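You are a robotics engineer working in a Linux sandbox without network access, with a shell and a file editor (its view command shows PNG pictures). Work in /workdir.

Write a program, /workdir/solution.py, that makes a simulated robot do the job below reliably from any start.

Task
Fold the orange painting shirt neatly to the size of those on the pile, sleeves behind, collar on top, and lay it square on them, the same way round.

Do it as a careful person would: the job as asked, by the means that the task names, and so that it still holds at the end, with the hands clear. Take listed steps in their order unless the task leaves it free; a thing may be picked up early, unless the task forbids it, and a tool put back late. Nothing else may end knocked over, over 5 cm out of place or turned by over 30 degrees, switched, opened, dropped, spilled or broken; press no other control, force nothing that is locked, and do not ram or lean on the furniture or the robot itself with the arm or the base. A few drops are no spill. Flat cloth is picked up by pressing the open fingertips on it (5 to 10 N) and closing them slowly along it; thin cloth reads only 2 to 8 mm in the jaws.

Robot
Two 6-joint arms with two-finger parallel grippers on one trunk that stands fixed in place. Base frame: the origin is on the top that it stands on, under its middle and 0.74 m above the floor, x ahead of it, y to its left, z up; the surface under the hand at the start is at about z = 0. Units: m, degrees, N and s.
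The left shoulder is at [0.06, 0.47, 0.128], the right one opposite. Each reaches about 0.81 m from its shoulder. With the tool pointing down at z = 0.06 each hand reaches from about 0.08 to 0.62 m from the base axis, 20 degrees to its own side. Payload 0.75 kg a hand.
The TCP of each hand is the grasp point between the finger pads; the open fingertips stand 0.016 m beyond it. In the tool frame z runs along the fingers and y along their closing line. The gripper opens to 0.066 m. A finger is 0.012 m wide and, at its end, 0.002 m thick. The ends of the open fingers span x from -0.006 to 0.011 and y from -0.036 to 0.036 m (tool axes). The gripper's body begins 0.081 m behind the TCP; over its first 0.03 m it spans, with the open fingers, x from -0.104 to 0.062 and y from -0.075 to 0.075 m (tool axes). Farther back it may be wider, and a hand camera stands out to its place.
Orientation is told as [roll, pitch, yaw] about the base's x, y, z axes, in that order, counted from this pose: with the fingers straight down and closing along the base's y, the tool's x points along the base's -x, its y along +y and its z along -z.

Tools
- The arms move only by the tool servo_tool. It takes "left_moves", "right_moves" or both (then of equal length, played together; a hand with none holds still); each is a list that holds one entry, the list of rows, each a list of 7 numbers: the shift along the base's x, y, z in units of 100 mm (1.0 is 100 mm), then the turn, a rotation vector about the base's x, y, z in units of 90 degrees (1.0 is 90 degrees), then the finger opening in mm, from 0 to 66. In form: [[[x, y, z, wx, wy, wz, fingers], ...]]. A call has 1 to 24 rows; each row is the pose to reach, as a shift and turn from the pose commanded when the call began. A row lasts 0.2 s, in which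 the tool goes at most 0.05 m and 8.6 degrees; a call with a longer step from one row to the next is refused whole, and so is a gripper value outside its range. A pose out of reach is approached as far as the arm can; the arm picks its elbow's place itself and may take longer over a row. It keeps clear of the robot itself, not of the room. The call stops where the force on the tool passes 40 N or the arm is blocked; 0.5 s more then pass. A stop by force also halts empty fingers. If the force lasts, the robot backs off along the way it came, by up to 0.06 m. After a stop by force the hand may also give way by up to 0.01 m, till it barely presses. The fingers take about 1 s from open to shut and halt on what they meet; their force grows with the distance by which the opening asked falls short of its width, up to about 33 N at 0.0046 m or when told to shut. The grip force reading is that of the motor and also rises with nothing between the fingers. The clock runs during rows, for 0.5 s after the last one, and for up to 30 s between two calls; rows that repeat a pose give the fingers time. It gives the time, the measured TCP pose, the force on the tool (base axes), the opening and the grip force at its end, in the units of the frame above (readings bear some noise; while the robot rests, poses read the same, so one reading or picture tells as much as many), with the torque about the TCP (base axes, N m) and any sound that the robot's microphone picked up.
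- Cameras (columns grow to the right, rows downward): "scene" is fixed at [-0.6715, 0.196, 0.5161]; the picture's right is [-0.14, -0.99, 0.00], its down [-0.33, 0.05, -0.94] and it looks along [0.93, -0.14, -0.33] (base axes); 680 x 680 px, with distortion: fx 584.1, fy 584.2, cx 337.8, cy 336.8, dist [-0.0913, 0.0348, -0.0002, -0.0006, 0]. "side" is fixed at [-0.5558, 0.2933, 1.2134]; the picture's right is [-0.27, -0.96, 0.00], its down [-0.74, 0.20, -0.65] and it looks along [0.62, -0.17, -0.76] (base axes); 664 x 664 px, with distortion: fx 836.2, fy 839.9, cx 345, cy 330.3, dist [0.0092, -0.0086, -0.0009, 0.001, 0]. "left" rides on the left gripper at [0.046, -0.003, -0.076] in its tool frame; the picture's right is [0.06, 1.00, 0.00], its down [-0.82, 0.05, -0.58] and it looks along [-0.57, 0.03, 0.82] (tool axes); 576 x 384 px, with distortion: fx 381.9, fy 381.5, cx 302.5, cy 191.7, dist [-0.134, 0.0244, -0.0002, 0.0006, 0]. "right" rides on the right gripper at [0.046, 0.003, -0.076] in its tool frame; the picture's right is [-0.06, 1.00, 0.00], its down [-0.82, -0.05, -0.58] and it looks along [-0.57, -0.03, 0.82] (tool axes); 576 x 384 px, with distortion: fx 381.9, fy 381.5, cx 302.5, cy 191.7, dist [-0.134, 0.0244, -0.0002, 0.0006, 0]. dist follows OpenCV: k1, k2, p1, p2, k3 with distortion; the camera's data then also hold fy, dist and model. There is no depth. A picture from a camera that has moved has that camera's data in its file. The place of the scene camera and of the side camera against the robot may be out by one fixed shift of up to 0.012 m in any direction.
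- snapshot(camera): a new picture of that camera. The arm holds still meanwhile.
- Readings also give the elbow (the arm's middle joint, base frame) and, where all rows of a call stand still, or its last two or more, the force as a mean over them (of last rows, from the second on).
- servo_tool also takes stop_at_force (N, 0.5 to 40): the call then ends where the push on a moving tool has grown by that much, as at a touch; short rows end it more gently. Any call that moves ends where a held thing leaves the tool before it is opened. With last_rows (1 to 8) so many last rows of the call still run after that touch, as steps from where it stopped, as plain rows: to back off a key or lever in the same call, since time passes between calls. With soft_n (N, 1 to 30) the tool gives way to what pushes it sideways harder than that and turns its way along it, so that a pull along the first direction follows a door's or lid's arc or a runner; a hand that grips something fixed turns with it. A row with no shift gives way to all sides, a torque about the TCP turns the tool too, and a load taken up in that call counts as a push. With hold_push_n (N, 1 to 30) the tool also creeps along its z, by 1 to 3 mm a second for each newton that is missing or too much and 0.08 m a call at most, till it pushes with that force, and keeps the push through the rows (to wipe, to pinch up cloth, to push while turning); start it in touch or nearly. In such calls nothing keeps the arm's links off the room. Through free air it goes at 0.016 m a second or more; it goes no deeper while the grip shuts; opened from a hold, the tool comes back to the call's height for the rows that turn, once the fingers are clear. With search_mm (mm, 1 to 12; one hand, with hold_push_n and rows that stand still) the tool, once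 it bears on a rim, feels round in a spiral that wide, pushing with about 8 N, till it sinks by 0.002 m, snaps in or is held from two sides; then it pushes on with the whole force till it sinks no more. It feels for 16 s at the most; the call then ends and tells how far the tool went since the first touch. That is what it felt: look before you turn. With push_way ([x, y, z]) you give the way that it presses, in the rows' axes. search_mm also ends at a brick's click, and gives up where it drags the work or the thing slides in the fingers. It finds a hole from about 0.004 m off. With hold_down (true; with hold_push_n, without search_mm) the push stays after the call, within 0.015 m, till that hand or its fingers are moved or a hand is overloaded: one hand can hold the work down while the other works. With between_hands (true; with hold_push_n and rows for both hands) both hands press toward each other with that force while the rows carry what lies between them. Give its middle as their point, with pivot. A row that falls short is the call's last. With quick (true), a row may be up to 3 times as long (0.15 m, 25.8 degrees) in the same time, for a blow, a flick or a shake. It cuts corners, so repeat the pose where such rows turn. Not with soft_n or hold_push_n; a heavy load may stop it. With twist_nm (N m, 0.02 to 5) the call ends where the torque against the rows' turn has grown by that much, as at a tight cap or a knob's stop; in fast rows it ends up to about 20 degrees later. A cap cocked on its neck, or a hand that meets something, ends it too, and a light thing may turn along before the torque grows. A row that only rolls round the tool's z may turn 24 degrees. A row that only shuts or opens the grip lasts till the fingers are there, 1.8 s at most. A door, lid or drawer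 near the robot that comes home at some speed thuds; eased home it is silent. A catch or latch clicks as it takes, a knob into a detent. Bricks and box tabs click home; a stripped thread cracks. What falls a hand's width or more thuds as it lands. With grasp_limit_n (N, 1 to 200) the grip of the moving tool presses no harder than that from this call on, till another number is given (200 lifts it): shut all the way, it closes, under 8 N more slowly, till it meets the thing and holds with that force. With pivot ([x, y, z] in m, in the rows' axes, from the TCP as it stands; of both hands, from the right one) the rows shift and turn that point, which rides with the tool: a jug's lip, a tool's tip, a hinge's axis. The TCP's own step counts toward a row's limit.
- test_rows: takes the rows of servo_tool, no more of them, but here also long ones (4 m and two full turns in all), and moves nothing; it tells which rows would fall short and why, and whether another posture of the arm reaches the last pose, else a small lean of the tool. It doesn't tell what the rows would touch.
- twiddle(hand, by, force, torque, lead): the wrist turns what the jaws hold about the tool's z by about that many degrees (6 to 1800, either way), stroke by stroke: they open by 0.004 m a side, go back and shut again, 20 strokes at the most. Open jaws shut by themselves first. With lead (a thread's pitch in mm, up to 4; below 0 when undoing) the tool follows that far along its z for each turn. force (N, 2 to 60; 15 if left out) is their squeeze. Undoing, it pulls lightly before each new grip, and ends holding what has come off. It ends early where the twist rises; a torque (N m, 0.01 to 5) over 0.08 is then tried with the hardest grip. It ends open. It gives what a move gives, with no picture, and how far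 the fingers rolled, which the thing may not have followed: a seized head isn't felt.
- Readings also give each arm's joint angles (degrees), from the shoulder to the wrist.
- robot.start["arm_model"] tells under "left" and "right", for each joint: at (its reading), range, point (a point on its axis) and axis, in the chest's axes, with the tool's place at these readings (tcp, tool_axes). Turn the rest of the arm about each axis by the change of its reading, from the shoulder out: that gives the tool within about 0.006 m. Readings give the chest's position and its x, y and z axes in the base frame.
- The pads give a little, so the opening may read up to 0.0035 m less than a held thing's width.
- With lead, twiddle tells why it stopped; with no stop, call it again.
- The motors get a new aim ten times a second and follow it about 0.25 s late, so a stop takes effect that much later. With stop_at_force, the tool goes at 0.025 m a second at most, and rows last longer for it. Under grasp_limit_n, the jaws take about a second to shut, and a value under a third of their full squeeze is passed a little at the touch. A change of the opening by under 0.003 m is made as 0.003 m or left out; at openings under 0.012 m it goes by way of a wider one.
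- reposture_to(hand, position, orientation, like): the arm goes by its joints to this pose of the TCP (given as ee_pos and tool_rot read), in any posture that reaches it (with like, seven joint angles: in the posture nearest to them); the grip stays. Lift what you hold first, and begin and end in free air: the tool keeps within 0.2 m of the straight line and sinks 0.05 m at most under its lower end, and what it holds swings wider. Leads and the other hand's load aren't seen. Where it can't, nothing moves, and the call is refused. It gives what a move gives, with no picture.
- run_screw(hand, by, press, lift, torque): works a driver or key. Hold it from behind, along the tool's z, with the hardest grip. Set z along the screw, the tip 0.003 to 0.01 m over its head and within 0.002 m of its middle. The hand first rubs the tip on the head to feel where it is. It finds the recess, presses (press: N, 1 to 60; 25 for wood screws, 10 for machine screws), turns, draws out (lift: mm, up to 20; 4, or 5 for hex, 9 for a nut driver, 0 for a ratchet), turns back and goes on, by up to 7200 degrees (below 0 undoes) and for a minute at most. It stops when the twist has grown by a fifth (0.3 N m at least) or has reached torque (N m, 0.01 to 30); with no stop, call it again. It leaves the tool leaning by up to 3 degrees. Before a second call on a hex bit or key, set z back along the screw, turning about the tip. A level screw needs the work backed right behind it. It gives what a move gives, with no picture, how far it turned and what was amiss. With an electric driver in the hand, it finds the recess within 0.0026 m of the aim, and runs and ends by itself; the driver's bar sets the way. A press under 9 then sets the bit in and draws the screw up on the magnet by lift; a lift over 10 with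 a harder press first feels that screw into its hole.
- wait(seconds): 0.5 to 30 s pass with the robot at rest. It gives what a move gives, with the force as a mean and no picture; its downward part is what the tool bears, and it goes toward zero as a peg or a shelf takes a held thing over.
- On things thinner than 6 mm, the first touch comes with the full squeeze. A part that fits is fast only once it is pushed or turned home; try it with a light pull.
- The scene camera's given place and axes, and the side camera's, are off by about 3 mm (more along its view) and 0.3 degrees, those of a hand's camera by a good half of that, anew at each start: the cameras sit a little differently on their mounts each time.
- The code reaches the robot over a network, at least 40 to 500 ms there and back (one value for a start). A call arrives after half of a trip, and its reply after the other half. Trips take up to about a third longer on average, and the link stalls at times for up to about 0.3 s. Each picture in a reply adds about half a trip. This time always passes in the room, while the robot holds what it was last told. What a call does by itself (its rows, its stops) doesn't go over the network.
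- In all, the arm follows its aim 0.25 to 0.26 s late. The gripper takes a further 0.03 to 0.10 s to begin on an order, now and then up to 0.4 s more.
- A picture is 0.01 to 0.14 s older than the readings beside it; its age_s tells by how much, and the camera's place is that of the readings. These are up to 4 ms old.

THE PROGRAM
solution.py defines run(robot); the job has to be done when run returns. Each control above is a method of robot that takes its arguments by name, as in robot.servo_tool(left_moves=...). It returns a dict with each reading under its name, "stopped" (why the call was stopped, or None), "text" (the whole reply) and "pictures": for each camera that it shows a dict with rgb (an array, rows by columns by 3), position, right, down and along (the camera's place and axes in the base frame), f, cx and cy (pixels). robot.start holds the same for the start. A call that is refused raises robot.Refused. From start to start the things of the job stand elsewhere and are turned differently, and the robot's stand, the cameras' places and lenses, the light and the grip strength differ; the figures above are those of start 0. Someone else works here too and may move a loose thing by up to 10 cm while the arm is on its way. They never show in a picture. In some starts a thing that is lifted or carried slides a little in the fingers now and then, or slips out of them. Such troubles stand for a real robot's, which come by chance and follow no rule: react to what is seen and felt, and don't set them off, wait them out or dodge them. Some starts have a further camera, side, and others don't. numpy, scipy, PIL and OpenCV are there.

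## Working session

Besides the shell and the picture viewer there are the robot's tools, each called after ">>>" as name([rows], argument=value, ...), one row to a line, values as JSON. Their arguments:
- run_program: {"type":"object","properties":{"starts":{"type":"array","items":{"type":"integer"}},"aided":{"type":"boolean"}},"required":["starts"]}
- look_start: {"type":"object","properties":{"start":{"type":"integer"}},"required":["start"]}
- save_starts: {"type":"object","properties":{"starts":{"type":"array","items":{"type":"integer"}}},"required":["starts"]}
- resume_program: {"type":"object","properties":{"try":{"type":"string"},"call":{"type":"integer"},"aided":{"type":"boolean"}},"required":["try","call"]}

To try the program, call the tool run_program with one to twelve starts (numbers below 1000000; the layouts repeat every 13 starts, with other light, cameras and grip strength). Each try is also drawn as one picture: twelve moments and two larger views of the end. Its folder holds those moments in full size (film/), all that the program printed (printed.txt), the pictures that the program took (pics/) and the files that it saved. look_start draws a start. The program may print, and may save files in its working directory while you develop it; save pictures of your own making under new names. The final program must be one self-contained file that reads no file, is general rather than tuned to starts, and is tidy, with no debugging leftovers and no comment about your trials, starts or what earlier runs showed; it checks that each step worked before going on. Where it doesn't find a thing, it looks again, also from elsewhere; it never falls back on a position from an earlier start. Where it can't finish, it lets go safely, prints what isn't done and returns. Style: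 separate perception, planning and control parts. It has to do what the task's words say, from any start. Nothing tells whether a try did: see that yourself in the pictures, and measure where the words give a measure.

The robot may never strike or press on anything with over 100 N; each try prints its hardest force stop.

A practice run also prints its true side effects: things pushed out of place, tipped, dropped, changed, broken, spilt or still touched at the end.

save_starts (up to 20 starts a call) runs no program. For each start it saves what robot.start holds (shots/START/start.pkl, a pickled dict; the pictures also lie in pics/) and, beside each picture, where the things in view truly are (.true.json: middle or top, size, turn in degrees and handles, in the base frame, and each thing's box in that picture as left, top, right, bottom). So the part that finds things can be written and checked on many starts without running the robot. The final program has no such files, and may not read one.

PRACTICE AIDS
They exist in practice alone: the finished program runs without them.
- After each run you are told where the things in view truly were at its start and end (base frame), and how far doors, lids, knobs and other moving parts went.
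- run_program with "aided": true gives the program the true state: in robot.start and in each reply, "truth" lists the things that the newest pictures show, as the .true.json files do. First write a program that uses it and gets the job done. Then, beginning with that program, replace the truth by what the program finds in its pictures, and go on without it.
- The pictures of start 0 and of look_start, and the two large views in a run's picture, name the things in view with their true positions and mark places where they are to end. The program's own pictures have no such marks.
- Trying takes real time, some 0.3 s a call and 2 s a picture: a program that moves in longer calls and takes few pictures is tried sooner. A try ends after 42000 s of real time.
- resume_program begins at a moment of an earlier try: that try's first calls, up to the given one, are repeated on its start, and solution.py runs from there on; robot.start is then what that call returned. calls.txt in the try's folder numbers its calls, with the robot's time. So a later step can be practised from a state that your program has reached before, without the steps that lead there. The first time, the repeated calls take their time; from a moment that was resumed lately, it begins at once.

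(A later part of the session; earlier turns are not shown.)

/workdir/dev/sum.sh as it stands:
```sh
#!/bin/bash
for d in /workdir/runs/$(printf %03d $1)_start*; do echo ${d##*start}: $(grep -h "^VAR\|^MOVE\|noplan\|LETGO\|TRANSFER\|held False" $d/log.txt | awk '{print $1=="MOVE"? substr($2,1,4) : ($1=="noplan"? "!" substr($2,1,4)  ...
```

```bash
cd /workdir/dev; ./sum.sh 23 500; grep -h "^#" ../runs/023_start84/log.txt | grep " r=" | tail -1 | cut -c1-60; python3 t10.py 23; grep "^PACKET\|^TOP\|^SEAM\|^AIR\|^PITCH\|^STACKED" ../runs/023_*/log.txt | sed 's/.*start//; s/\/log.txt//' | cut -c1-260
```

```text
78: nose=0.45 draw draw stre spre spre spre spre spre draw stre spre spre spre side side towi !half half refo refo [ the shirt is not folded like the others] draw draw stre draw stre spre spre spre spre side side towi !half half refo carr
79: nose=0.45 draw draw stre MISS stre spre spre spre side side towi half carr [ a move was cut short (it fell short)] MISS !carr carr [ again] clea draw draw stre spre side side towi !half half carr [ again] clea draw MISS draw draw stre draw stre spre side side towi half carr
80: nose=0 draw draw stre spre MISS spre spre spre spre spre draw stre spre spre spre spre side side towi !half half carr [ again] clea draw draw stre draw stre draw draw stre spre spre spre spre spre side side towi half carr [ the shirt does not lie square on the pile] clea draw draw stre spre spre spre spre side side towi half
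81: nose=0 draw draw stre spre spre draw stre spre spre spre side side towi half carr [ again] clea draw MISS draw draw stre spre spre spre draw stre spre spre side side towi half carr [ the shirt does not lie square on the pile] clea draw draw stre spre spre spre spre spre draw stre spre
82: nose=0.45 draw draw stre spre spre side side towi !half half carr [ again] clea draw MISS draw draw stre draw stre spre spre side side towi !half half carr [ again] clea draw draw stre spre side side towi !half half carr
83: nose=0.45 draw draw stre spre spre spre side side towi !half half carr [ the shirt does not lie square on the pile] clea draw draw stre draw stre spre spre side side towi !half half refo MISS carr [ its chest and collar do not show on the pile] clea draw draw stre draw stre draw stre spre spre spre spre side side towi !half half carr MISS carr [ the shirt does not lie square on the pile] clea draw draw
84: nose=0.45 draw draw stre spre spre spre spre side side towi half carr [ a move was cut short (it fell short)] MISS carr [ a move was cut short (it fell short)] MISS !carr carr [ its chest and collar do not show on the pile] clea draw draw stre draw stre spre spre spre spre side side towi MISS towi !half half MISS half refo carr [ the shirt does not lie square on the pile] clea draw draw stre draw stre spre spre side side towi half carr [ a move was cut short (it fell short)] MISS carr [ its ches
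85: nose=0.45 draw draw stre MISS stre spre spre spre side side towi !half half MISS !half half [ the shirt is not folded like the others] draw draw stre draw stre draw draw stre spre side side towi !half half refo [ the shirt is not folded like the others] draw draw stre spre side side towi !half half carr
86: nose=0.45 draw draw stre draw draw stre draw stre spre MISS spre side side towi !half half carr [ again] clea draw draw stre draw stre spre spre spre draw stre spre spre spre side side towi half carr
87: nose=0.45 draw draw stre MISS stre draw stre spre spre side side towi !half half [ the shirt is not folded like the others] draw draw draw stre draw stre spre spre side side !towi towi half MISS !half half carr [ again] clea draw draw stre spre spre side side towi !half half [ the shirt is not folded like the others] draw draw draw stre draw stre spre spre spre spre spre draw stre spre spre
88: nose=0 draw draw stre spre side side towi half MISS !half half carr [ again] clea draw draw stre draw stre spre spre spre side side !towi towi half carr [ again] clea draw draw stre [ a move was cut short (stopped in row 4 (right hand): the held thing l] draw draw stre spre spre side side !towi towi half MISS half [ the shirt is not folded like the others] draw draw stre draw stre spre spre spre
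90: nose=0 draw draw draw stre spre spre spre spre side side towi !half half carr [ the shirt does not lie square on the pile] clea draw draw stre spre spre spre spre spre draw stre !spre spre [ the cloth slipped out of the fingers] draw draw stre draw stre spre spre spre spre side [ a side did not stay folded in] draw stre spre spre side
#749 t=1482.3 r=9547 r n=4q tip [ 0.102 -0.266  0.454] err [
78 L 0.224 W 0.189 neck [227  22   2] corners [ 6 92 19] [ 12 -98  10] [214  93  14] [224 -70  20] top 0.04 neck-rear 218.0
78 L 0.230 W 0.191 neck [229  19   2] corners [ 6 91 23] [ 13 -98  15] [219  92  18] [232 -68  11] top 0.038 neck-rear 219.5
78 L 0.242 W 0.192 neck [226  17   2] corners [ 4 91 27] [  9 -97  18] [229 -68   8] [234  71   2] top 0.039 neck-rear 219.5
78 L 0.228 W 0.197 neck [215  36   3] corners [ 7 91 20] [ 13 -98   7] [194 107  20] [220 -60  13] top 0.046 neck-rear 205.0
78 L 0.229 W 0.196 neck [216   9   2] corners [ 6 89 17] [  8 -98  11] [208  87  23] [222 -80  18] top 0.037 neck-rear 209.0
78 on pile         neck [217  13  43] corners [ 4 81 56] [  20 -106   49] [202  83  72] [221 -89  55] top 0.083 neck-rear 205.0
79 L 0.232 W 0.183 neck [223  30   2] corners [  5 101  15] [  6 -86  20] [218  92  27] [224 -64  14] top 0.038 neck-rear 217.5
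79 on pile         neck [208  15  43] corners [  2 -83  63] [ 24 103  61] [206 -79  48] [226  83  51] top 0.079 neck-rear 195.0
79 L 0.230 W 0.188 neck [226  -1   2] corners [  4 -85  25] [ 18 104  21] [219  85  23] [221 -76   9] top 0.04 neck-rear 215.0
79 on pile         neck [210  -8  43] corners [  9 -86  62] [ 37 101  60] [224 -97  53] [246  56  50] top 0.085 neck-rear 187.0
79 L 0.226 W 0.197 neck [219  17   2] corners [  3 105  12] [  9 -91  17] [212  90  10] [226 -61  13] top 0.036 neck-rear 213.0
79 on pile         neck [218  15  43] corners [ 16 -96  53] [ 18 105  47] [228  87  67] [234 -78  52] top 0.076 neck-rear 201.0
80 L 0.226 W 0.185 neck [220   1   2] corners [-2 91 12] [ 11 -81  16] [207  78   6] [219 -77  17] top 0.05 neck-rear 215.5
80 on pile         neck [221  -6  43] corners [15 96 66] [ 25 -84  66] [212 -87  52] [217  80  51] top 0.093 neck-rear 201.0
80 L 0.217 W 0.177 neck [207 -20   2] corners [-1 93 25] [  6 -81  24] [204  76   9] [208 -85  14] top 0.048 neck-rear 204.5
80 on pile         neck [215  -9  43] corners [ 14 -71  59] [ 18 104  58] [211 -82  57] [215  85  50] top 0.089 neck-rear 199.0
80 L 0.212 W 0.186 neck [197 -25   7] corners [ 6 98  8] [ 12 -82  10] [207 -84  24] [208  74  14] top 0.049 neck-rear 188.0
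81 L 0.225 W 0.182 neck [220  -3   2] corners [ 3 87 20] [  11 -104   23] [212  74  10] [216 -86  13] top 0.038 neck-rear 213.0
81 on pile         neck [206 -16  43] corners [ 24 102  52] [ 24 -92  63] [222  70  42] [226 -89  61] top 0.085 neck-rear 182.0
81 L 0.218 W 0.183 neck [206   7   2] corners [   0 -102   18] [ 4 94  4] [197  83  29] [207 -79  18] top 0.047 neck-rear 204.0
81 on pile         neck [214  15  43] corners [ -5 -66  60] [ 31 129  50] [206 -82  52] [220  91  53] top 0.086 neck-rear 201.0
82 L 0.222 W 0.191 neck [215  -4   2] corners [ -2 -99  16] [15 98  8] [198  86  24] [212 -84   7] top 0.048 neck-rear 208.5
82 on pile         neck [220   7  43] corners [  15 -103   54] [17 90 72] [210  92  77] [214 -86  50] top 0.087 neck-rear 204.0
82 L 0.221 W 0.187 neck [215  11   2] corners [  0 -93  13] [ 7 92  8] [207  77   9] [219 -75   7] top 0.042 neck-rear 211.5
82 on pile         neck [224  19  43] corners [ 13 -96  56] [18 96 64] [207 101  49] [222 -77  48] top 0.084 neck-rear 208.5
82 L 0.218 W 0.189 neck [203   7   5] corners [  1 -94  17] [ 7 96 23] [195 -94   4] [209  83  19] top 0.039 neck-rear 199.0
82 on pile         neck [213   5  46] corners [ 14 -87  54] [ 27 101  53] [206 -83  57] [215 100  65] top 0.086 neck-rear 192.5
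83 L 0.232 W 0.188 neck [214 -14   2] corners [ 2 93 12] [  8 -96   8] [214 -88  15] [218  70   7] top 0.038 neck-rear 209.0
83 on pile         neck [218 -36  43] corners [ 32 -86  53] [45 97 51] [ 204 -122   62] [231  53  45] top 0.093 neck-rear 179.5
83 L 0.244 W 0.191 neck [232  -1   2] corners [ 1 86 19] [ 19 -91  28] [213  80   8] [233 -84  13] top 0.05 neck-rear 222.0
83 L 0.235 W 0.192 neck [231  -3   2] corners [ 2 88 22] [ 13 -87  29] [213  82   2] [228 -80  14] top 0.051 neck-rear 223.5
83 L 0.229 W 0.199 neck [220  -5   4] corners [ 1 92 24] [  12 -102   11] [203  84  15] [216 -85  13] top 0.038 neck-rear 213.5
83 on pile         neck [203   0  43] corners [38 86 60] [  45 -111   43] [232 -80  52] [233  70  49] top 0.096 neck-rear 161.5
84 L 0.233 W 0.191 neck [233 -11   2] corners [ 8 86 25] [ 16 -97  20] [216  73   8] [227 -92  16] top 0.05 neck-rear 221.0
84 L 0.222 W 0.186 neck [225 -25   4] corners [ 9 87 26] [  21 -105   23] [210  73   4] [217 -98  28] top 0.04 neck-rear 210.0
84 L 0.239 W 0.208 neck [234  -2   2] corners [  5 -99  22] [12 99 22] [221  93   8] [233 -72  21] top 0.038 neck-rear 225.5
84 on pile         neck [206   7  43] corners [ 6 84 58] [  12 -109   55] [174 111  47] [219 -77  56] top 0.089 neck-rear 197.0
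84 L 0.219 W 0.201 neck [220  -4   2] corners [-5 94 23] [  28 -111   13] [208  67  12] [213 -78  20] top 0.041 neck-rear 208.5
85 L 0.248 W 0.192 neck [241 -13   2] corners [-19 -67   5] [ 52 118  18] [215 -96  17] [250  76  15] top 0.039 neck-rear 224.5
85 L 0.227 W 0.226 neck [218  18  12] corners [-1 97 12] [   3 -107    8] [ 170 -122    5] [199 108  22] top 0.037 neck-rear 217.0
85 L 0.231 W 0.227 neck [226  -1   2] corners [   1 -100   19] [ 14 100  26] [202 106  10] [219 -89   2] top 0.036 neck-rear 218.5
85 L 0.240 W 0.207 neck [228   4   2] corners [ -8 -97  13] [ 24 100  19] [222 -97   7] [222  91  10] top 0.039 neck-rear 220.0
85 on pile         neck [196  -6  43] corners [-18 -92  50] [ 18 103  63] [ 197 -108   51] [205  88  48] top 0.083 neck-rear 196.0
86 L 0.229 W 0.193 neck [222   4   2] corners [  3 -96  16] [ 7 98 10] [216  90   4] [217 -75  18] top 0.044 neck-rear 217.0
86 on pile         neck [222  11  44] corners [ 11 106  50] [ 18 -98  56] [201 103  43] [225 -70  61] top 0.09 neck-rear 207.5
86 L 0.224 W 0.192 neck [220  23   2] corners [ 8 89 18] [ 11 -98  16] [206  87  16] [228 -69   6] top 0.043 neck-rear 210.5
86 on pile         neck [217  26  43] corners [ 5 97 67] [ 12 -91  65] [208  91  54] [225 -71  50] top 0.085 neck-rear 208.5
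87 L 0.226 W 0.185 neck [222   9   2] corners [-1 86 12] [ 12 -89  16] [214  90   9] [220 -78  10] top 0.036 neck-rear 216.5
87 L 0.233 W 0.193 neck [228   5   2] corners [-2 94 16] [ 11 -94  21] [213  86  14] [237 -83   8] top 0.035 neck-rear 223.5
87 on pile         neck [223  13  43] corners [10 97 55] [ 15 -92  64] [214  89  58] [233 -86  44] top 0.079 neck-rear 210.5
87 L 0.216 W 0.195 neck [214 -11  14] corners [-1 89 21] [  6 -98   6] [204  74  18] [219 -82  11] top 0.042 neck-rear 211.5
88 L 0.222 W 0.196 neck [216 -13   9] corners [  4 104  23] [  9 -93   5] [195  81  18] [218 -79  21] top 0.043 neck-rear 209.5
88 on pile         neck [216 -22  43] corners [14 93 57] [  21 -108   48] [209  75  56] [225 -96  50] top 0.091 neck-rear 198.5
88 L 0.231 W 0.201 neck [222   3   2] corners [  1 105  15] [  5 -96  13] [211  88  10] [213 -83  22] top 0.038 neck-rear 219.0
88 on pile         neck [214  11  43] corners [  6 100  54] [  13 -103   44] [212  89  54] [221 -79  53] top 0.08 neck-rear 204.5
88 L 0.219 W 0.203 neck [206   0   2] corners [ 6 98 26] [  11 -103    4] [179  91  21] [206 -79  18] top 0.047 neck-rear 197.5
90 L 0.232 W 0.179 neck [222  24   2] corners [-3 86 13] [  9 -98  10] [209  87  27] [225 -71  17] top 0.049 neck-rear 219.0
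90 on pile         neck [220  52  43] corners [  8 -71  53] [ 13 122  36] [218 114  33] [231 -43  55] top 0.077 neck-rear 209.5
78:SEAM 0.041
78:PACKET True False [0.248 0.219] -88.9 L 0.224 W 0.189 bulge 0.002 tips [ 0.221  0.06   0.227 -0.02 ] widths [0.19  0.187 0.188] flower [0.0639 0.0058] ang 8.2 skew 0.036 stray 0.008 gap 0.046 [ 0.1827  0.0327  0.1775 -0.0332]
78:SEAM 0.05
78:PACKET True False [0.248 0.214] -89.3 L 0.230 W 0.191 bulge 0.001 tips [ 0.229  0.066  0.23  -0.022] widths [0.191 0.191 0.185] flower [0.0714 0.0033] ang 8.1 skew 0.035 stray 0.010 gap 0.032 [ 0.1833  0.0351  0.1775 -0.0318]
78:SEAM 0.072
78:PACKET True False [0.244 0.209] -87.3 L 0.242 W 0.192 bulge 0.005 tips [ 0.2361  0.0773  0.248  -0.026 ] widths [0.191 0.194 0.179] flower [0.0732 0.0061] ang 6.6 skew 0.037 stray 0.009 gap 0.018 [ 0.1792  0.0342  0.1739 -0.0336]
78:SEAM 0.06
78:PACKET True False [0.274 0.198] -92.9 L 0.228 W 0.197 bulge 0.009 tips [ 0.2192  0.0792  0.2376 -0.0232] widths [0.192 0.199 0.171] flower [ 0.0611 -0.0022] ang 10.2 skew 0.036 stray 0.005 gap 0.019 [ 0.1816  0.0502  0.159  -0.0571]
78:SEAM 0.052
78:PACKET True True [0.281 0.199] -95.8 L 0.229 W 0.196 bulge 0.009 tips [ 0.2225  0.0637  0.2356 -0.0395] widths [0.19  0.199 0.19 ] flower [ 0.0604 -0.0094] ang 7.3 skew 0.004 stray 0.007 gap 0.017 [ 0.1833  0.0491  0.1628 -0.0565]
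78:PITCH cost 2.99 | l (p-16 t11 w0) (p16 t13 w6) (p16 t13 w4) | r (p2 t11 w0) (p46 t14 w3) (p46 t14 w3)
78:AIR [[-132, 83, 197], [-156, -29, 187]] neck [[-74, 24, 205]] C [[-232, -49, 93], [-114, -58, 229], [-71, 63, 226], [-198, 123, 84]] own [[-101, 76, 194], [-138, -33, 184], [-167, -28, 183], [-146, 36, 124]]
78:AIR [[-134, 61, 152], [-136, -59, 142]] neck [[-68, 12, 160]] C [[-205, 90, 36], [-209, -88, 44], [-90, -78, 182], [-73, 50, 182]] own [[-103, 58, 149], [-118, -57, 138], [-147, -58, 136], [-142, 12, 79]]
78:AIR [[-53, 61, 95], [-56, -58, 87]] neck [[12, 13, 103]] C [[-174, 87, 19], [-172, -93, 27], [-9, -77, 127], [9, 54, 123]] own [[-24, 61, 90], [-39, -56, 84], [-66, -58, 82], [-84, 13, 25]]
78:AIR [[-11, 59, 56], [-13, -58, 46]] neck [[55, 13, 54]] C [[-153, 83, 31], [-137, -104, 12], [34, -76, 82], [51, 50, 82]] own [[18, 59, 49], [3, -55, 40], [-24, -58, 40], [-63, 10, 14]]
78:SEAM 0.058
78:TOP overhang 0.009 shift [-0.0007 -0.0027] turn 1.5 gaps 0.008
78:STACKED 34 {'name': 'orange painting shirt', 'centre': [0.229, -0.163, 0.056], 'corners': [[0.121, -0.087, 0.056], [0.161, -0.27, 0.049], [0.358, -0.228, 0.055], [0.318, -0.06, 0.072]], 'top_z': 0.083, 'own_corners': [[0.301, -0.093, 0.046], [0.298, -0.212,
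79:SEAM 0.066
79:PACKET True True [0.172 0.147] -91.6 L 0.232 W 0.183 bulge 0.003 tips [ 0.227  0.062  0.236 -0.022] widths [0.189 0.183 0.161] flower [ 0.0733 -0.0078] ang 3.9 skew 0.008 stray 0.011 gap 0.079 [ 0.1713  0.0466  0.1558 -0.0068]
79:PITCH cost 4.77 | l (p-16 t11 w0) (p19 t30 w-8) (p20 t27 w-7) | r (p28 t7 w-8) (p-10 t10 w3) (p-24 t2 w11)
79:PITCH cost 6.01 | l (p-15 t23 w0) (p16 t31 w-8) (p16 t29 w-7) | r (p-25 t8 w31) (p-11 t15 w14) (p-33 t5 w17)
79:AIR [[-130, 82, 180], [-143, -13, 173]] neck [[-56, 25, 180]] C [[-231, -5, 83], [-99, -56, 183], [-34, 58, 214], [-181, 145, 95]] own [[-84, 65, 183], [-103, 8, 175], [-124, 69, 166], [-130, 6, 153]]
79:AIR [[-122, 49, 134], [-123, -48, 131]] neck [[-46, 5, 123]] C [[-217, -66, 37], [-72, -83, 132], [-25, 47, 146], [-193, 97, 49]] own [[-75, 37, 138], [-87, -23, 124], [-113, 35, 119], [-119, -29, 108]]
79:AIR [[-49, 49, 91], [-49, -49, 80]] neck [[21, 15, 65]] C [[-165, -79, 16], [9, -74, 74], [19, 83, 120], [-147, 96, 30]] own [[-4, 36, 93], [-17, -22, 67], [-41, 38, 74], [-53, -30, 59]]
79:AIR [[-9, 47, 52], [-10, -48, 40]] neck [[58, 19, 19]] C [[-142, -84, 29], [47, -69, 26], [80, 56, 49], [-117, 100, 28]] own [[34, 37, 50], [14, -19, 19], [-4, 34, 40], [-18, -32, 24]]
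< truncated lines 99-227 >
...122, -29]] own [[-122, 19, 90], [-70, 122, -33], [-91, -58, 59], [-155, 0, 98]]
84:AIR [[-60, 45, 98], [-63, -46, 93]] neck [[-4, -36, 41]] C [[-166, 9, 4], [-20, -111, 104], [25, 26, 81], [-107, 141, -25]] own [[-50, 23, 37], [-69, 124, -33], [-29, -62, 11], [-92, -3, 40]]
84:AIR [[-7, 46, 47], [-9, -46, 42]] neck [[43, -39, 8]] C [[-150, -3, 24], [36, -110, 60], [77, 35, 28], [-128, 136, -23]] own [[-26, 38, 8], [-90, 130, -33], [-28, -63, 8], [-67, 1, 7]]
84:SEAM 0.01
84:SEAM 0.039
84:PACKET True False [ 0.202 -0.149] 84.2 L 0.222 W 0.186 bulge 0.008 tips [ 0.214  0.02   0.229 -0.06 ] widths [0.191 0.182 0.19 ] flower [ 0.062  -0.0038] ang -8.1 skew -0.040 stray 0.016 gap 0.094 [ 0.1622  0.0153  0.178  -0.0314]
84:SEAM 0.047
84:PACKET True True [ 0.189 -0.129] 84.0 L 0.239 W 0.208 bulge 0.003 tips [ 0.238  0.042  0.24  -0.052] widths [0.202 0.21  0.191] flower [0.0745 0.0082] ang -0.9 skew 0.009 stray 0.006 gap 0.048 [ 0.1586  0.0013  0.1685 -0.0449]
84:PITCH cost 1.92 | r (p-22 t11 w-0) (p8 t45 w-7) (p13 t36 w-7) | l (p-0 t11 w-0) (p26 t12 w3) (p26 t12 w3)
84:AIR [[-131, 89, 182], [-149, -44, 180]] neck [[-61, 14, 154]] C [[-163, 108, 117], [-215, -84, 86], [-47, -31, 184], [-85, 127, 162]] own [[-89, 54, 11], [-110, -40, 170], [-140, -42, 172], [-124, 63, 83]]
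84:AIR [[-123, 69, 137], [-127, -67, 138]] neck [[-46, 0, 109]] C [[-171, 85, 67], [-198, -109, 52], [-26, -42, 140], [-81, 110, 114]] own [[-90, 41, 9], [-87, -61, 126], [-118, -64, 128], [-117, 43, 37]]
84:AIR [[-51, 70, 87], [-52, -68, 89]] neck [[25, 5, 61]] C [[-153, 83, 14], [-153, -111, 31], [47, -37, 91], [-14, 114, 75]] own [[-89, 43, 8], [-16, -53, 78], [-44, -62, 80], [-85, 46, 8]]
84:AIR [[-10, 69, 52], [-13, -72, 47]] neck [[62, 4, 22]] C [[-145, 65, 34], [-131, -110, 21], [65, -70, 72], [23, 113, 45]] own [[-87, 43, 8], [19, -54, 37], [-6, -63, 39], [-72, 46, 8]]
84:SEAM 0.037
84:TOP overhang 0.019 shift [ 0.0031 -0.0124] turn 3.0 gaps 0.026
84:SEAM 0.041
84:PACKET True True [ 0.169 -0.149] 83.2 L 0.219 W 0.201 bulge 0.012 tips [ 0.215  0.026  0.222 -0.042] widths [0.196 0.201 0.172] flower [0.0481 0.0098] ang 1.0 skew 0.023 stray 0.003 gap 0.092 [ 0.1693  0.0218  0.1661 -0.0612]
84:PITCH cost 4.16 | r (p-25 t23 w-0) (p11 t49 w-10) (p16 t39 w-9) | l (p-5 t23 w0) (p25 t25 w5) (p30 t25 w5)
84:PITCH cost 4.46 | r (p-28 t19 w-8) (p10 t50 w-11) (p15 t41 w-9) | l (p-5 t23 w0) (p25 t25 w5) (p30 t25 w5)
84:AIR [[-129, 70, 184], [-147, -25, 182]] neck [[-56, 6, 192]] C [[-217, -60, 93], [-88, -46, 217], [-71, 81, 206], [-191, 115, 72]] own [[-81, 33, 179], [-122, -31, 189], [-129, 40, 157], [-149, 16, 76]]
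84:AIR [[-122, 48, 140], [-126, -50, 139]] neck [[-41, -5, 142]] C [[-197, 84, 32], [-194, -96, 51], [-63, -60, 173], [-64, 68, 154]] own [[-70, 16, 131], [-99, -52, 145], [-122, 18, 113], [-139, -7, 31]]
84:AIR [[-47, 46, 95], [-49, -51, 91]] neck [[35, -2, 92]] C [[-162, 84, 24], [-143, -102, 34], [13, -56, 125], [7, 65, 115]] own [[4, 19, 79], [-23, -52, 97], [-48, 23, 64], [-101, -6, 11]]
84:AIR [[-7, 45, 53], [-9, -49, 50]] neck [[74, 2, 46]] C [[-118, -102, 30], [52, -48, 82], [44, 64, 76], [-136, 89, 29]] own [[39, 16, 36], [17, -49, 56], [-13, 24, 29], [-86, -5, 12]]
85:SEAM 0.07
85:PACKET False False [0.172 0.157] -62.6 L 0.248 W 0.192 bulge 0.035 tips [ 0.259  0.034  0.237 -0.02 ] widths [0.136 0.201 0.183] flower [0.0898 0.0058] ang -8.4 skew -0.022 stray 0.010 gap 0.061 [ 0.1802 -0.0095  0.1261 -0.0704]
85:SEAM 0.069
85:PACKET True False [0.233 0.169] -90.5 L 0.227 W 0.226 bulge 0.003 tips [ 0.225  0.068  0.228 -0.02 ] widths [0.211 0.229 0.188] flower [0.0608 0.0005] ang 6.2 skew 0.045 stray 0.004 gap 0.063 [ 0.18    0.0095  0.1716 -0.0635]
85:SEAM 0.071
85:PACKET False True [0.235 0.162] -92.6 L 0.231 W 0.227 bulge 0.004 tips [ 0.23   0.054  0.231 -0.046] widths [0.208 0.232 0.206] flower [ 0.0751 -0.0037] ang 0.3 skew 0.003 stray 0.015 gap 0.050 [ 0.1876  0.0123  0.173  -0.0645]
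85:SEAM 0.068
85:PACKET True True [0.194 0.176] -78.3 L 0.240 W 0.207 bulge 0.011 tips [ 0.239  0.046  0.241 -0.04 ] widths [0.187 0.215 0.198] flower [0.0792 0.0001] ang -2.1 skew -0.011 stray 0.009 gap 0.071 [ 0.1877  0.0989  0.1589 -0.0697]
85:PITCH cost 3.40 | l (p-20 t11 w-0) (p15 t28 w-7) (p16 t22 w-5) | r (p-23 t11 w-0) (p11 t12 w3) (p10 t12 w3)
85:AIR [[-132, 91, 177], [-146, -47, 175]] neck [[-67, 13, 163]] C [[-198, 125, 94], [-230, -58, 73], [-106, -88, 182], [-68, 112, 194]] own [[-99, 111, 193], [-130, -48, 180], [-139, -35, 146], [-94, 32, 137]]
85:AIR [[-125, 70, 145], [-127, -73, 133]] neck [[-58, -1, 122]] C [[-195, 104, 64], [-216, -83, 35], [-81, -107, 136], [-66, 100, 151]] own [[-95, 95, 156], [-110, -71, 135], [-124, -58, 102], [-85, 15, 100]]
85:AIR [[-51, 71, 93], [-51, -71, 81]] neck [[12, 3, 61]] C [[-146, 105, 24], [-170, -88, -10], [-4, -103, 80], [12, 93, 100]] own [[-21, 94, 103], [-35, -68, 81], [-55, -57, 50], [-21, 17, 40]]
85:AIR [[-8, 71, 53], [-12, -71, 41]] neck [[48, 4, 17]] C [[-124, 103, 32], [-158, -91, 11], [34, -102, 37], [51, 93, 57]] own [[19, 94, 63], [5, -68, 40], [-24, -53, 19], [-4, 20, 14]]
85:SEAM 0.05
85:TOP overhang 0.011 shift [-0.0036  0.0006] turn -0.1 gaps 0.01
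85:STACKED 35 {'name': 'orange painting shirt', 'centre': [0.178, -0.244, 0.056], 'corners': [[0.08, -0.151, 0.063], [0.08, -0.349, 0.05], [0.295, -0.326, 0.051], [0.267, -0.132, 0.048]], 'top_z': 0.083, 'own_corners': [[0.246, -0.131, 0.048], [0.243, -0.306, 
86:SEAM 0.073
86:PACKET True True [0.215 0.121] -94.2 L 0.229 W 0.193 bulge 0.004 tips [ 0.23   0.054  0.227 -0.038] widths [0.196 0.19  0.175] flower [0.0668 0.0014] ang 4.3 skew 0.022 stray 0.008 gap 0.073 [ 0.1762  0.0699  0.1708 -0.0478]
86:PITCH cost 4.15 | l (p-3 t11 w-0) (p20 t50 w-15) (p23 t45 w-14) | r (p-27 t13 w-3) (p26 t12 w-6) (p31 t11 w-9)
86:AIR [[-141, 82, 201], [-164, -17, 194]] neck [[-89, 29, 213]] C [[-172, 148, 86], [-231, -37, 75], [-120, -35, 228], [-98, 115, 230]] own [[-133, 94, 223], [-139, -12, 189], [-151, 8, 147], [-164, 18, 162]]
86:AIR [[-131, 52, 154], [-134, -49, 146]] neck [[-75, 14, 169]] C [[-170, 113, 39], [-208, -74, 28], [-98, -55, 192], [-65, 57, 173]] own [[-123, 68, 171], [-111, -37, 148], [-120, -20, 104], [-139, -13, 114]]
86:AIR [[-51, 52, 101], [-53, -49, 93]] neck [[5, 10, 121]] C [[-147, 117, 10], [-176, -75, 22], [-24, -64, 147], [15, 57, 129]] own [[-43, 66, 121], [-30, -40, 94], [-45, -23, 51], [-64, -15, 62]]
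86:AIR [[-7, 50, 59], [-7, -51, 46]] neck [[49, 7, 75]] C [[-142, 108, 16], [-146, -88, 18], [19, -64, 102], [29, 92, 87]] own [[-1, 62, 81], [13, -39, 49], [-16, -22, 14], [-31, -17, 30]]
86:SEAM 0.075
86:TOP overhang 0.016 shift [0.0114 0.0067] turn -0.6 gaps 0.013
86:STACKED 15 {'name': 'orange painting shirt', 'centre': [0.282, -0.27, 0.055], 'corners': [[0.166, -0.191, 0.05], [0.216, -0.389, 0.056], [0.412, -0.318, 0.061], [0.353, -0.154, 0.043]], 'top_z': 0.09, 'own_corners': [[0.336, -0.189, 0.057], [0.362, -0.299, 
86:SEAM 0.075
86:PACKET True True [0.214 0.122] -97.3 L 0.224 W 0.192 bulge 0.005 tips [ 0.217  0.056  0.23  -0.02 ] widths [0.197 0.191 0.176] flower [ 0.0603 -0.0082] ang 8.0 skew 0.021 stray 0.005 gap 0.086 [ 0.167   0.0403  0.1673 -0.0403]
86:PITCH cost 4.95 | l (p-1 t11 w0) (p20 t50 w-15) (p23 t45 w-14) | r (p-32 t13 w-3) (p26 t12 w-6) (p31 t11 w-10)
86:AIR [[-147, 86, 194], [-172, -18, 198]] neck [[-98, 37, 211]] C [[-258, -31, 76], [-128, -36, 228], [-117, 106, 229], [-196, 143, 80]] own [[-140, 72, 185], [-146, -7, 179], [-147, 57, 161], [-190, 19, 151]]
86:AIR [[-135, 54, 152], [-141, -51, 149]] neck [[-78, 19, 164]] C [[-181, 111, 39], [-218, -72, 37], [-97, -53, 183], [-106, 87, 171]] own [[-127, 40, 144], [-113, -36, 139], [-131, 26, 120], [-160, -21, 94]]
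86:AIR [[-52, 55, 101], [-56, -54, 93]] neck [[2, 15, 114]] C [[-168, 108, 20], [-185, -75, 20], [-18, -60, 133], [-26, 85, 127]] own [[-44, 40, 90], [-33, -38, 81], [-54, 24, 62], [-85, -25, 43]]
86:AIR [[-8, 54, 52], [-12, -52, 47]] neck [[49, 16, 60]] C [[-158, 100, 30], [-156, -87, 26], [52, -24, 72], [17, 83, 79]] own [[1, 41, 41], [6, -35, 35], [-19, 29, 15], [-58, -26, 22]]
86:SEAM 0.075
86:TOP overhang 0.016 shift [0.0052 0.0093] turn 0.8 gaps 0.013
86:STACKED 19 {'name': 'orange painting shirt', 'centre': [0.275, -0.268, 0.055], 'corners': [[0.162, -0.201, 0.067], [0.209, -0.383, 0.065], [0.413, -0.319, 0.05], [0.362, -0.164, 0.054]], 'top_z': 0.085, 'own_corners': [[0.328, -0.222, 0.058], [0.356, -0.294
87:SEAM 0.054
87:PACKET False True [0.212 0.115] -98.0 L 0.226 W 0.185 bulge 0.027 tips [ 0.224  0.04   0.227 -0.036] widths [0.185 0.186 0.182] flower [ 0.0666 -0.0024] ang 0.7 skew -0.006 stray 0.011 gap 0.066 [ 0.1696  0.0373  0.1483 -0.1131]
87:SEAM 0.048
87:PACKET True True [0.213 0.114] -91.5 L 0.233 W 0.193 bulge 0.002 tips [ 0.233  0.05   0.233 -0.076] widths [0.189 0.196 0.175] flower [ 0.0792 -0.0106] ang 2.2 skew -0.021 stray 0.016 gap 0.070 [ 0.1645  0.0413  0.1519 -0.0161]
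87:PITCH cost 3.68 | l (p-1 t11 w-0) (p39 t41 w-14) (p42 t48 w-17) | r (p-26 t13 w-3) (p9 t11 w3) (p1 t11 w3)
87:AIR [[-155, 88, 189], [-171, -30, 185]] neck [[-81, 26, 190]] C [[-236, -49, 87], [-104, -74, 206], [-99, 97, 230], [-244, 130, 89]] own [[-127, 68, 188], [-139, 0, 160], [-134, -1, 166], [-158, -6, 167]]
87:AIR [[-131, 63, 141], [-132, -60, 139]] neck [[-51, 10, 143]] C [[-191, -88, 40], [-60, -94, 161], [-76, 84, 178], [-222, 90, 39]] own [[-100, 46, 142], [-103, -25, 115], [-99, -24, 122], [-122, -34, 122]]
87:AIR [[-53, 62, 91], [-53, -60, 86]] neck [[26, 14, 89]] C [[-162, -89, 15], [20, -89, 107], [-1, 85, 128], [-167, 96, 11]] own [[-24, 45, 92], [-27, -24, 58], [-23, -24, 64], [-43, -33, 67]]
87:AIR [[-10, 62, 47], [-13, -63, 41]] neck [[64, 16, 41]] C [[-144, -87, 28], [57, -94, 45], [67, 58, 72], [-142, 102, 21]] own [[15, 44, 53], [2, -23, 13], [9, -23, 17], [-8, -34, 26]]
87:SEAM 0.048
87:TOP overhang 0.006 shift [-0.0001 -0.0021] turn -3.2 gaps 0.011
87:STACKED 26 {'name': 'orange painting shirt', 'centre': [0.271, -0.295, 0.054], 'corners': [[0.15, -0.353, 0.064], [0.36, -0.413, 0.044], [0.395, -0.24, 0.058], [0.202, -0.171, 0.055]], 'top_z': 0.079, 'own_corners': [[0.345, -0.271, 0.055], [0.303, -0.328, 
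87:SEAM 0.044
87:PACKET False False [0.19  0.114] -88.6 L 0.216 W 0.195 bulge 0.002 tips [ 0.212  0.02   0.22  -0.048] widths [0.189 0.197 0.19 ] flower [ 0.0699 -0.0097] ang -5.3 skew -0.027 stray 0.024 gap 0.079 [ 0.1674  0.0428  0.1794 -0.0415]
88:SEAM 0.044
88:PACKET True True [0.178 0.171] -84.3 L 0.222 W 0.196 bulge 0.007 tips [ 0.221  0.026  0.223 -0.038] widths [0.198 0.195 0.178] flower [ 0.0685 -0.0132] ang 3.7 skew -0.004 stray 0.016 gap 0.080 [ 0.1657  0.0479  0.1655 -0.0445]
88:PITCH cost 3.86 | l (p-15 t11 w-0) (p-14 t38 w4) (p-9 t29 w1) | r (p28 t8 w-7) (p19 t8 w-11) (p14 t6 w-20)
88:AIR [[-139, 77, 204], [-157, -33, 194]] neck [[-92, -6, 145]] C [[-209, 126, 107], [-247, -67, 120], [-93, -51, 205], [-87, 72, 195]] own [[-125, 62, 174], [-149, -27, 172], [-176, -39, 197], [-168, 45, 164]]
88:AIR [[-135, 57, 153], [-137, -56, 145]] neck [[-77, -19, 94]] C [[-204, 98, 56], [-225, -99, 72], [-73, -71, 152], [-83, 59, 142]] own [[-121, 44, 123], [-130, -49, 121], [-155, -64, 147], [-162, 22, 115]]
88:AIR [[-53, 58, 97], [-55, -57, 91]] neck [[10, -20, 40]] C [[-155, 93, 20], [-149, -104, 26], [11, -75, 96], [0, 61, 93]] own [[-35, 44, 64], [-46, -50, 67], [-72, -62, 93], [-77, 22, 54]]
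88:AIR [[-8, 55, 55], [-12, -57, 45]] neck [[54, -21, 3]] C [[-145, 93, 17], [-137, -105, 25], [52, -81, 44], [43, 58, 53]] own [[7, 43, 21], [-4, -49, 19], [-28, -62, 47], [-46, 22, 15]]
88:SEAM 0.053
88:TOP overhang 0.016 shift [-0.0019 -0.01  ] turn -1.0 gaps 0.014
88:STACKED 10 {'name': 'orange painting shirt', 'centre': [0.21, -0.265, 0.057], 'corners': [[0.08, -0.22, 0.057], [0.185, -0.391, 0.048], [0.357, -0.281, 0.05], [0.259, -0.14, 0.056]], 'top_z': 0.091, 'own_corners': [[0.238, -0.19, 0.045], [0.279, -0.275, 0.0
88:SEAM 0.076
88:PACKET True True [0.227 0.178] -90.0 L 0.231 W 0.201 bulge 0.002 tips [ 0.233  0.052  0.228 -0.044] widths [0.201 0.202 0.183] flower [0.0682 0.0002] ang 2.8 skew 0.017 stray 0.007 gap 0.063 [ 0.173   0.0434  0.167  -0.0326]
88:PITCH cost 2.90 | l (p-15 t11 w-0) (p-13 t37 w3) (p-9 t28 w1) | r (p15 t11 w-0) (p24 t7 w-11) (p15 t6 w-20)
88:AIR [[-131, 84, 199], [-150, -41, 189]] neck [[-74, 23, 147]] C [[-180, 126, 90], [-218, -68, 103], [-87, -37, 186], [-64, 96, 183]] own [[-98, 63, 170], [-123, -17, 155], [-170, -47, 195], [-170, 86, 146]]
88:AIR [[-133, 64, 150], [-134, -65, 141]] neck [[-66, 8, 101]] C [[-186, 101, 46], [-209, -97, 60], [-70, -58, 140], [-68, 86, 132]] own [[-99, 47, 121], [-108, -38, 110], [-153, -73, 147], [-171, 61, 101]]
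88:AIR [[-52, 65, 96], [-53, -64, 88]] neck [[20, 11, 52]] C [[-156, 101, 17], [-156, -96, 23], [13, -60, 85], [12, 89, 86]] own [[-15, 49, 66], [-25, -37, 56], [-73, -71, 94], [-96, 61, 46]]
88:AIR [[-11, 64, 56], [-12, -64, 44]] neck [[60, 12, 8]] C [[-145, 102, 15], [-141, -99, 21], [59, -61, 50], [53, 87, 51]] own [[24, 48, 24], [11, -37, 8], [-31, -71, 52], [-71, 59, 26]]
88:SEAM 0.048
88:TOP overhang 0.011 shift [ 0.0007 -0.0055] turn 1.3 gaps 0.012
88:STACKED 14 {'name': 'orange painting shirt', 'centre': [0.202, -0.259, 0.055], 'corners': [[0.07, -0.218, 0.054], [0.175, -0.391, 0.044], [0.345, -0.268, 0.053], [0.254, -0.126, 0.054]], 'top_z': 0.08, 'own_corners': [[0.247, -0.181, 0.056], [0.275, -0.263,
88:SEAM 0.044
88:PACKET False True [0.252 0.192] -97.1 L 0.219 W 0.203 bulge 0.002 tips [ 0.214  0.048  0.223 -0.032] widths [0.2   0.202 0.191] flower [ 0.0605 -0.0218] ang 1.7 skew -0.009 stray 0.012 gap 0.091 [ 0.1567  0.0475  0.1605 -0.0639]
90:SEAM 0.066
90:PACKET True True [ 0.194 -0.109] 63.9 L 0.232 W 0.179 bulge 0.008 tips [ 0.223  0.022  0.241 -0.02 ] widths [0.189 0.177 0.154] flower [0.0695 0.0041] ang 0.2 skew -0.018 stray 0.009 gap 0.094 [ 0.1688  0.0154  0.1618 -0.0248]
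90:PITCH cost 3.44 | r (p-5 t23 w-0) (p-7 t33 w2) (p-0 t23 w-0) | l (p-14 t23 w-0) (p-14 t23 w-1) (p-16 t28 w-20)
90:AIR [[-143, 69, 188], [-164, -27, 193]] neck [[-91, 20, 148]] C [[-194, 137, 106], [-235, -50, 97], [-97, -52, 208], [-82, 74, 184]] own [[-131, 37, 163], [-148, -1, 166], [-158, 60, 188], [-141, 61, 188]]
90:AIR [[-131, 47, 149], [-131, -51, 147]] neck [[-71, 12, 103]] C [[-182, 112, 69], [-197, -79, 48], [-61, -59, 162], [-67, 61, 148]] own [[-115, 18, 122], [-121, -21, 121], [-144, 37, 149], [-128, 40, 147]]
90:AIR [[-51, 48, 94], [-53, -50, 93]] neck [[16, 14, 57]] C [[-144, 110, 30], [-155, -83, 27], [19, -60, 102], [14, 69, 90]] own [[-32, 16, 63], [-44, -23, 66], [-62, 39, 87], [-46, 43, 90]]
90:AIR [[-8, 47, 51], [-11, -51, 50]] neck [[58, 11, 15]] C [[-141, 110, 21], [-143, -83, 12], [60, -67, 53], [56, 72, 53]] own [[11, 17, 22], [-4, -23, 23], [-18, 40, 39], [-2, 44, 45]]
90:SEAM 0.069
90:TOP overhang 0.032 shift [0.0048 0.0338] turn 0.9 gaps 0.041
```

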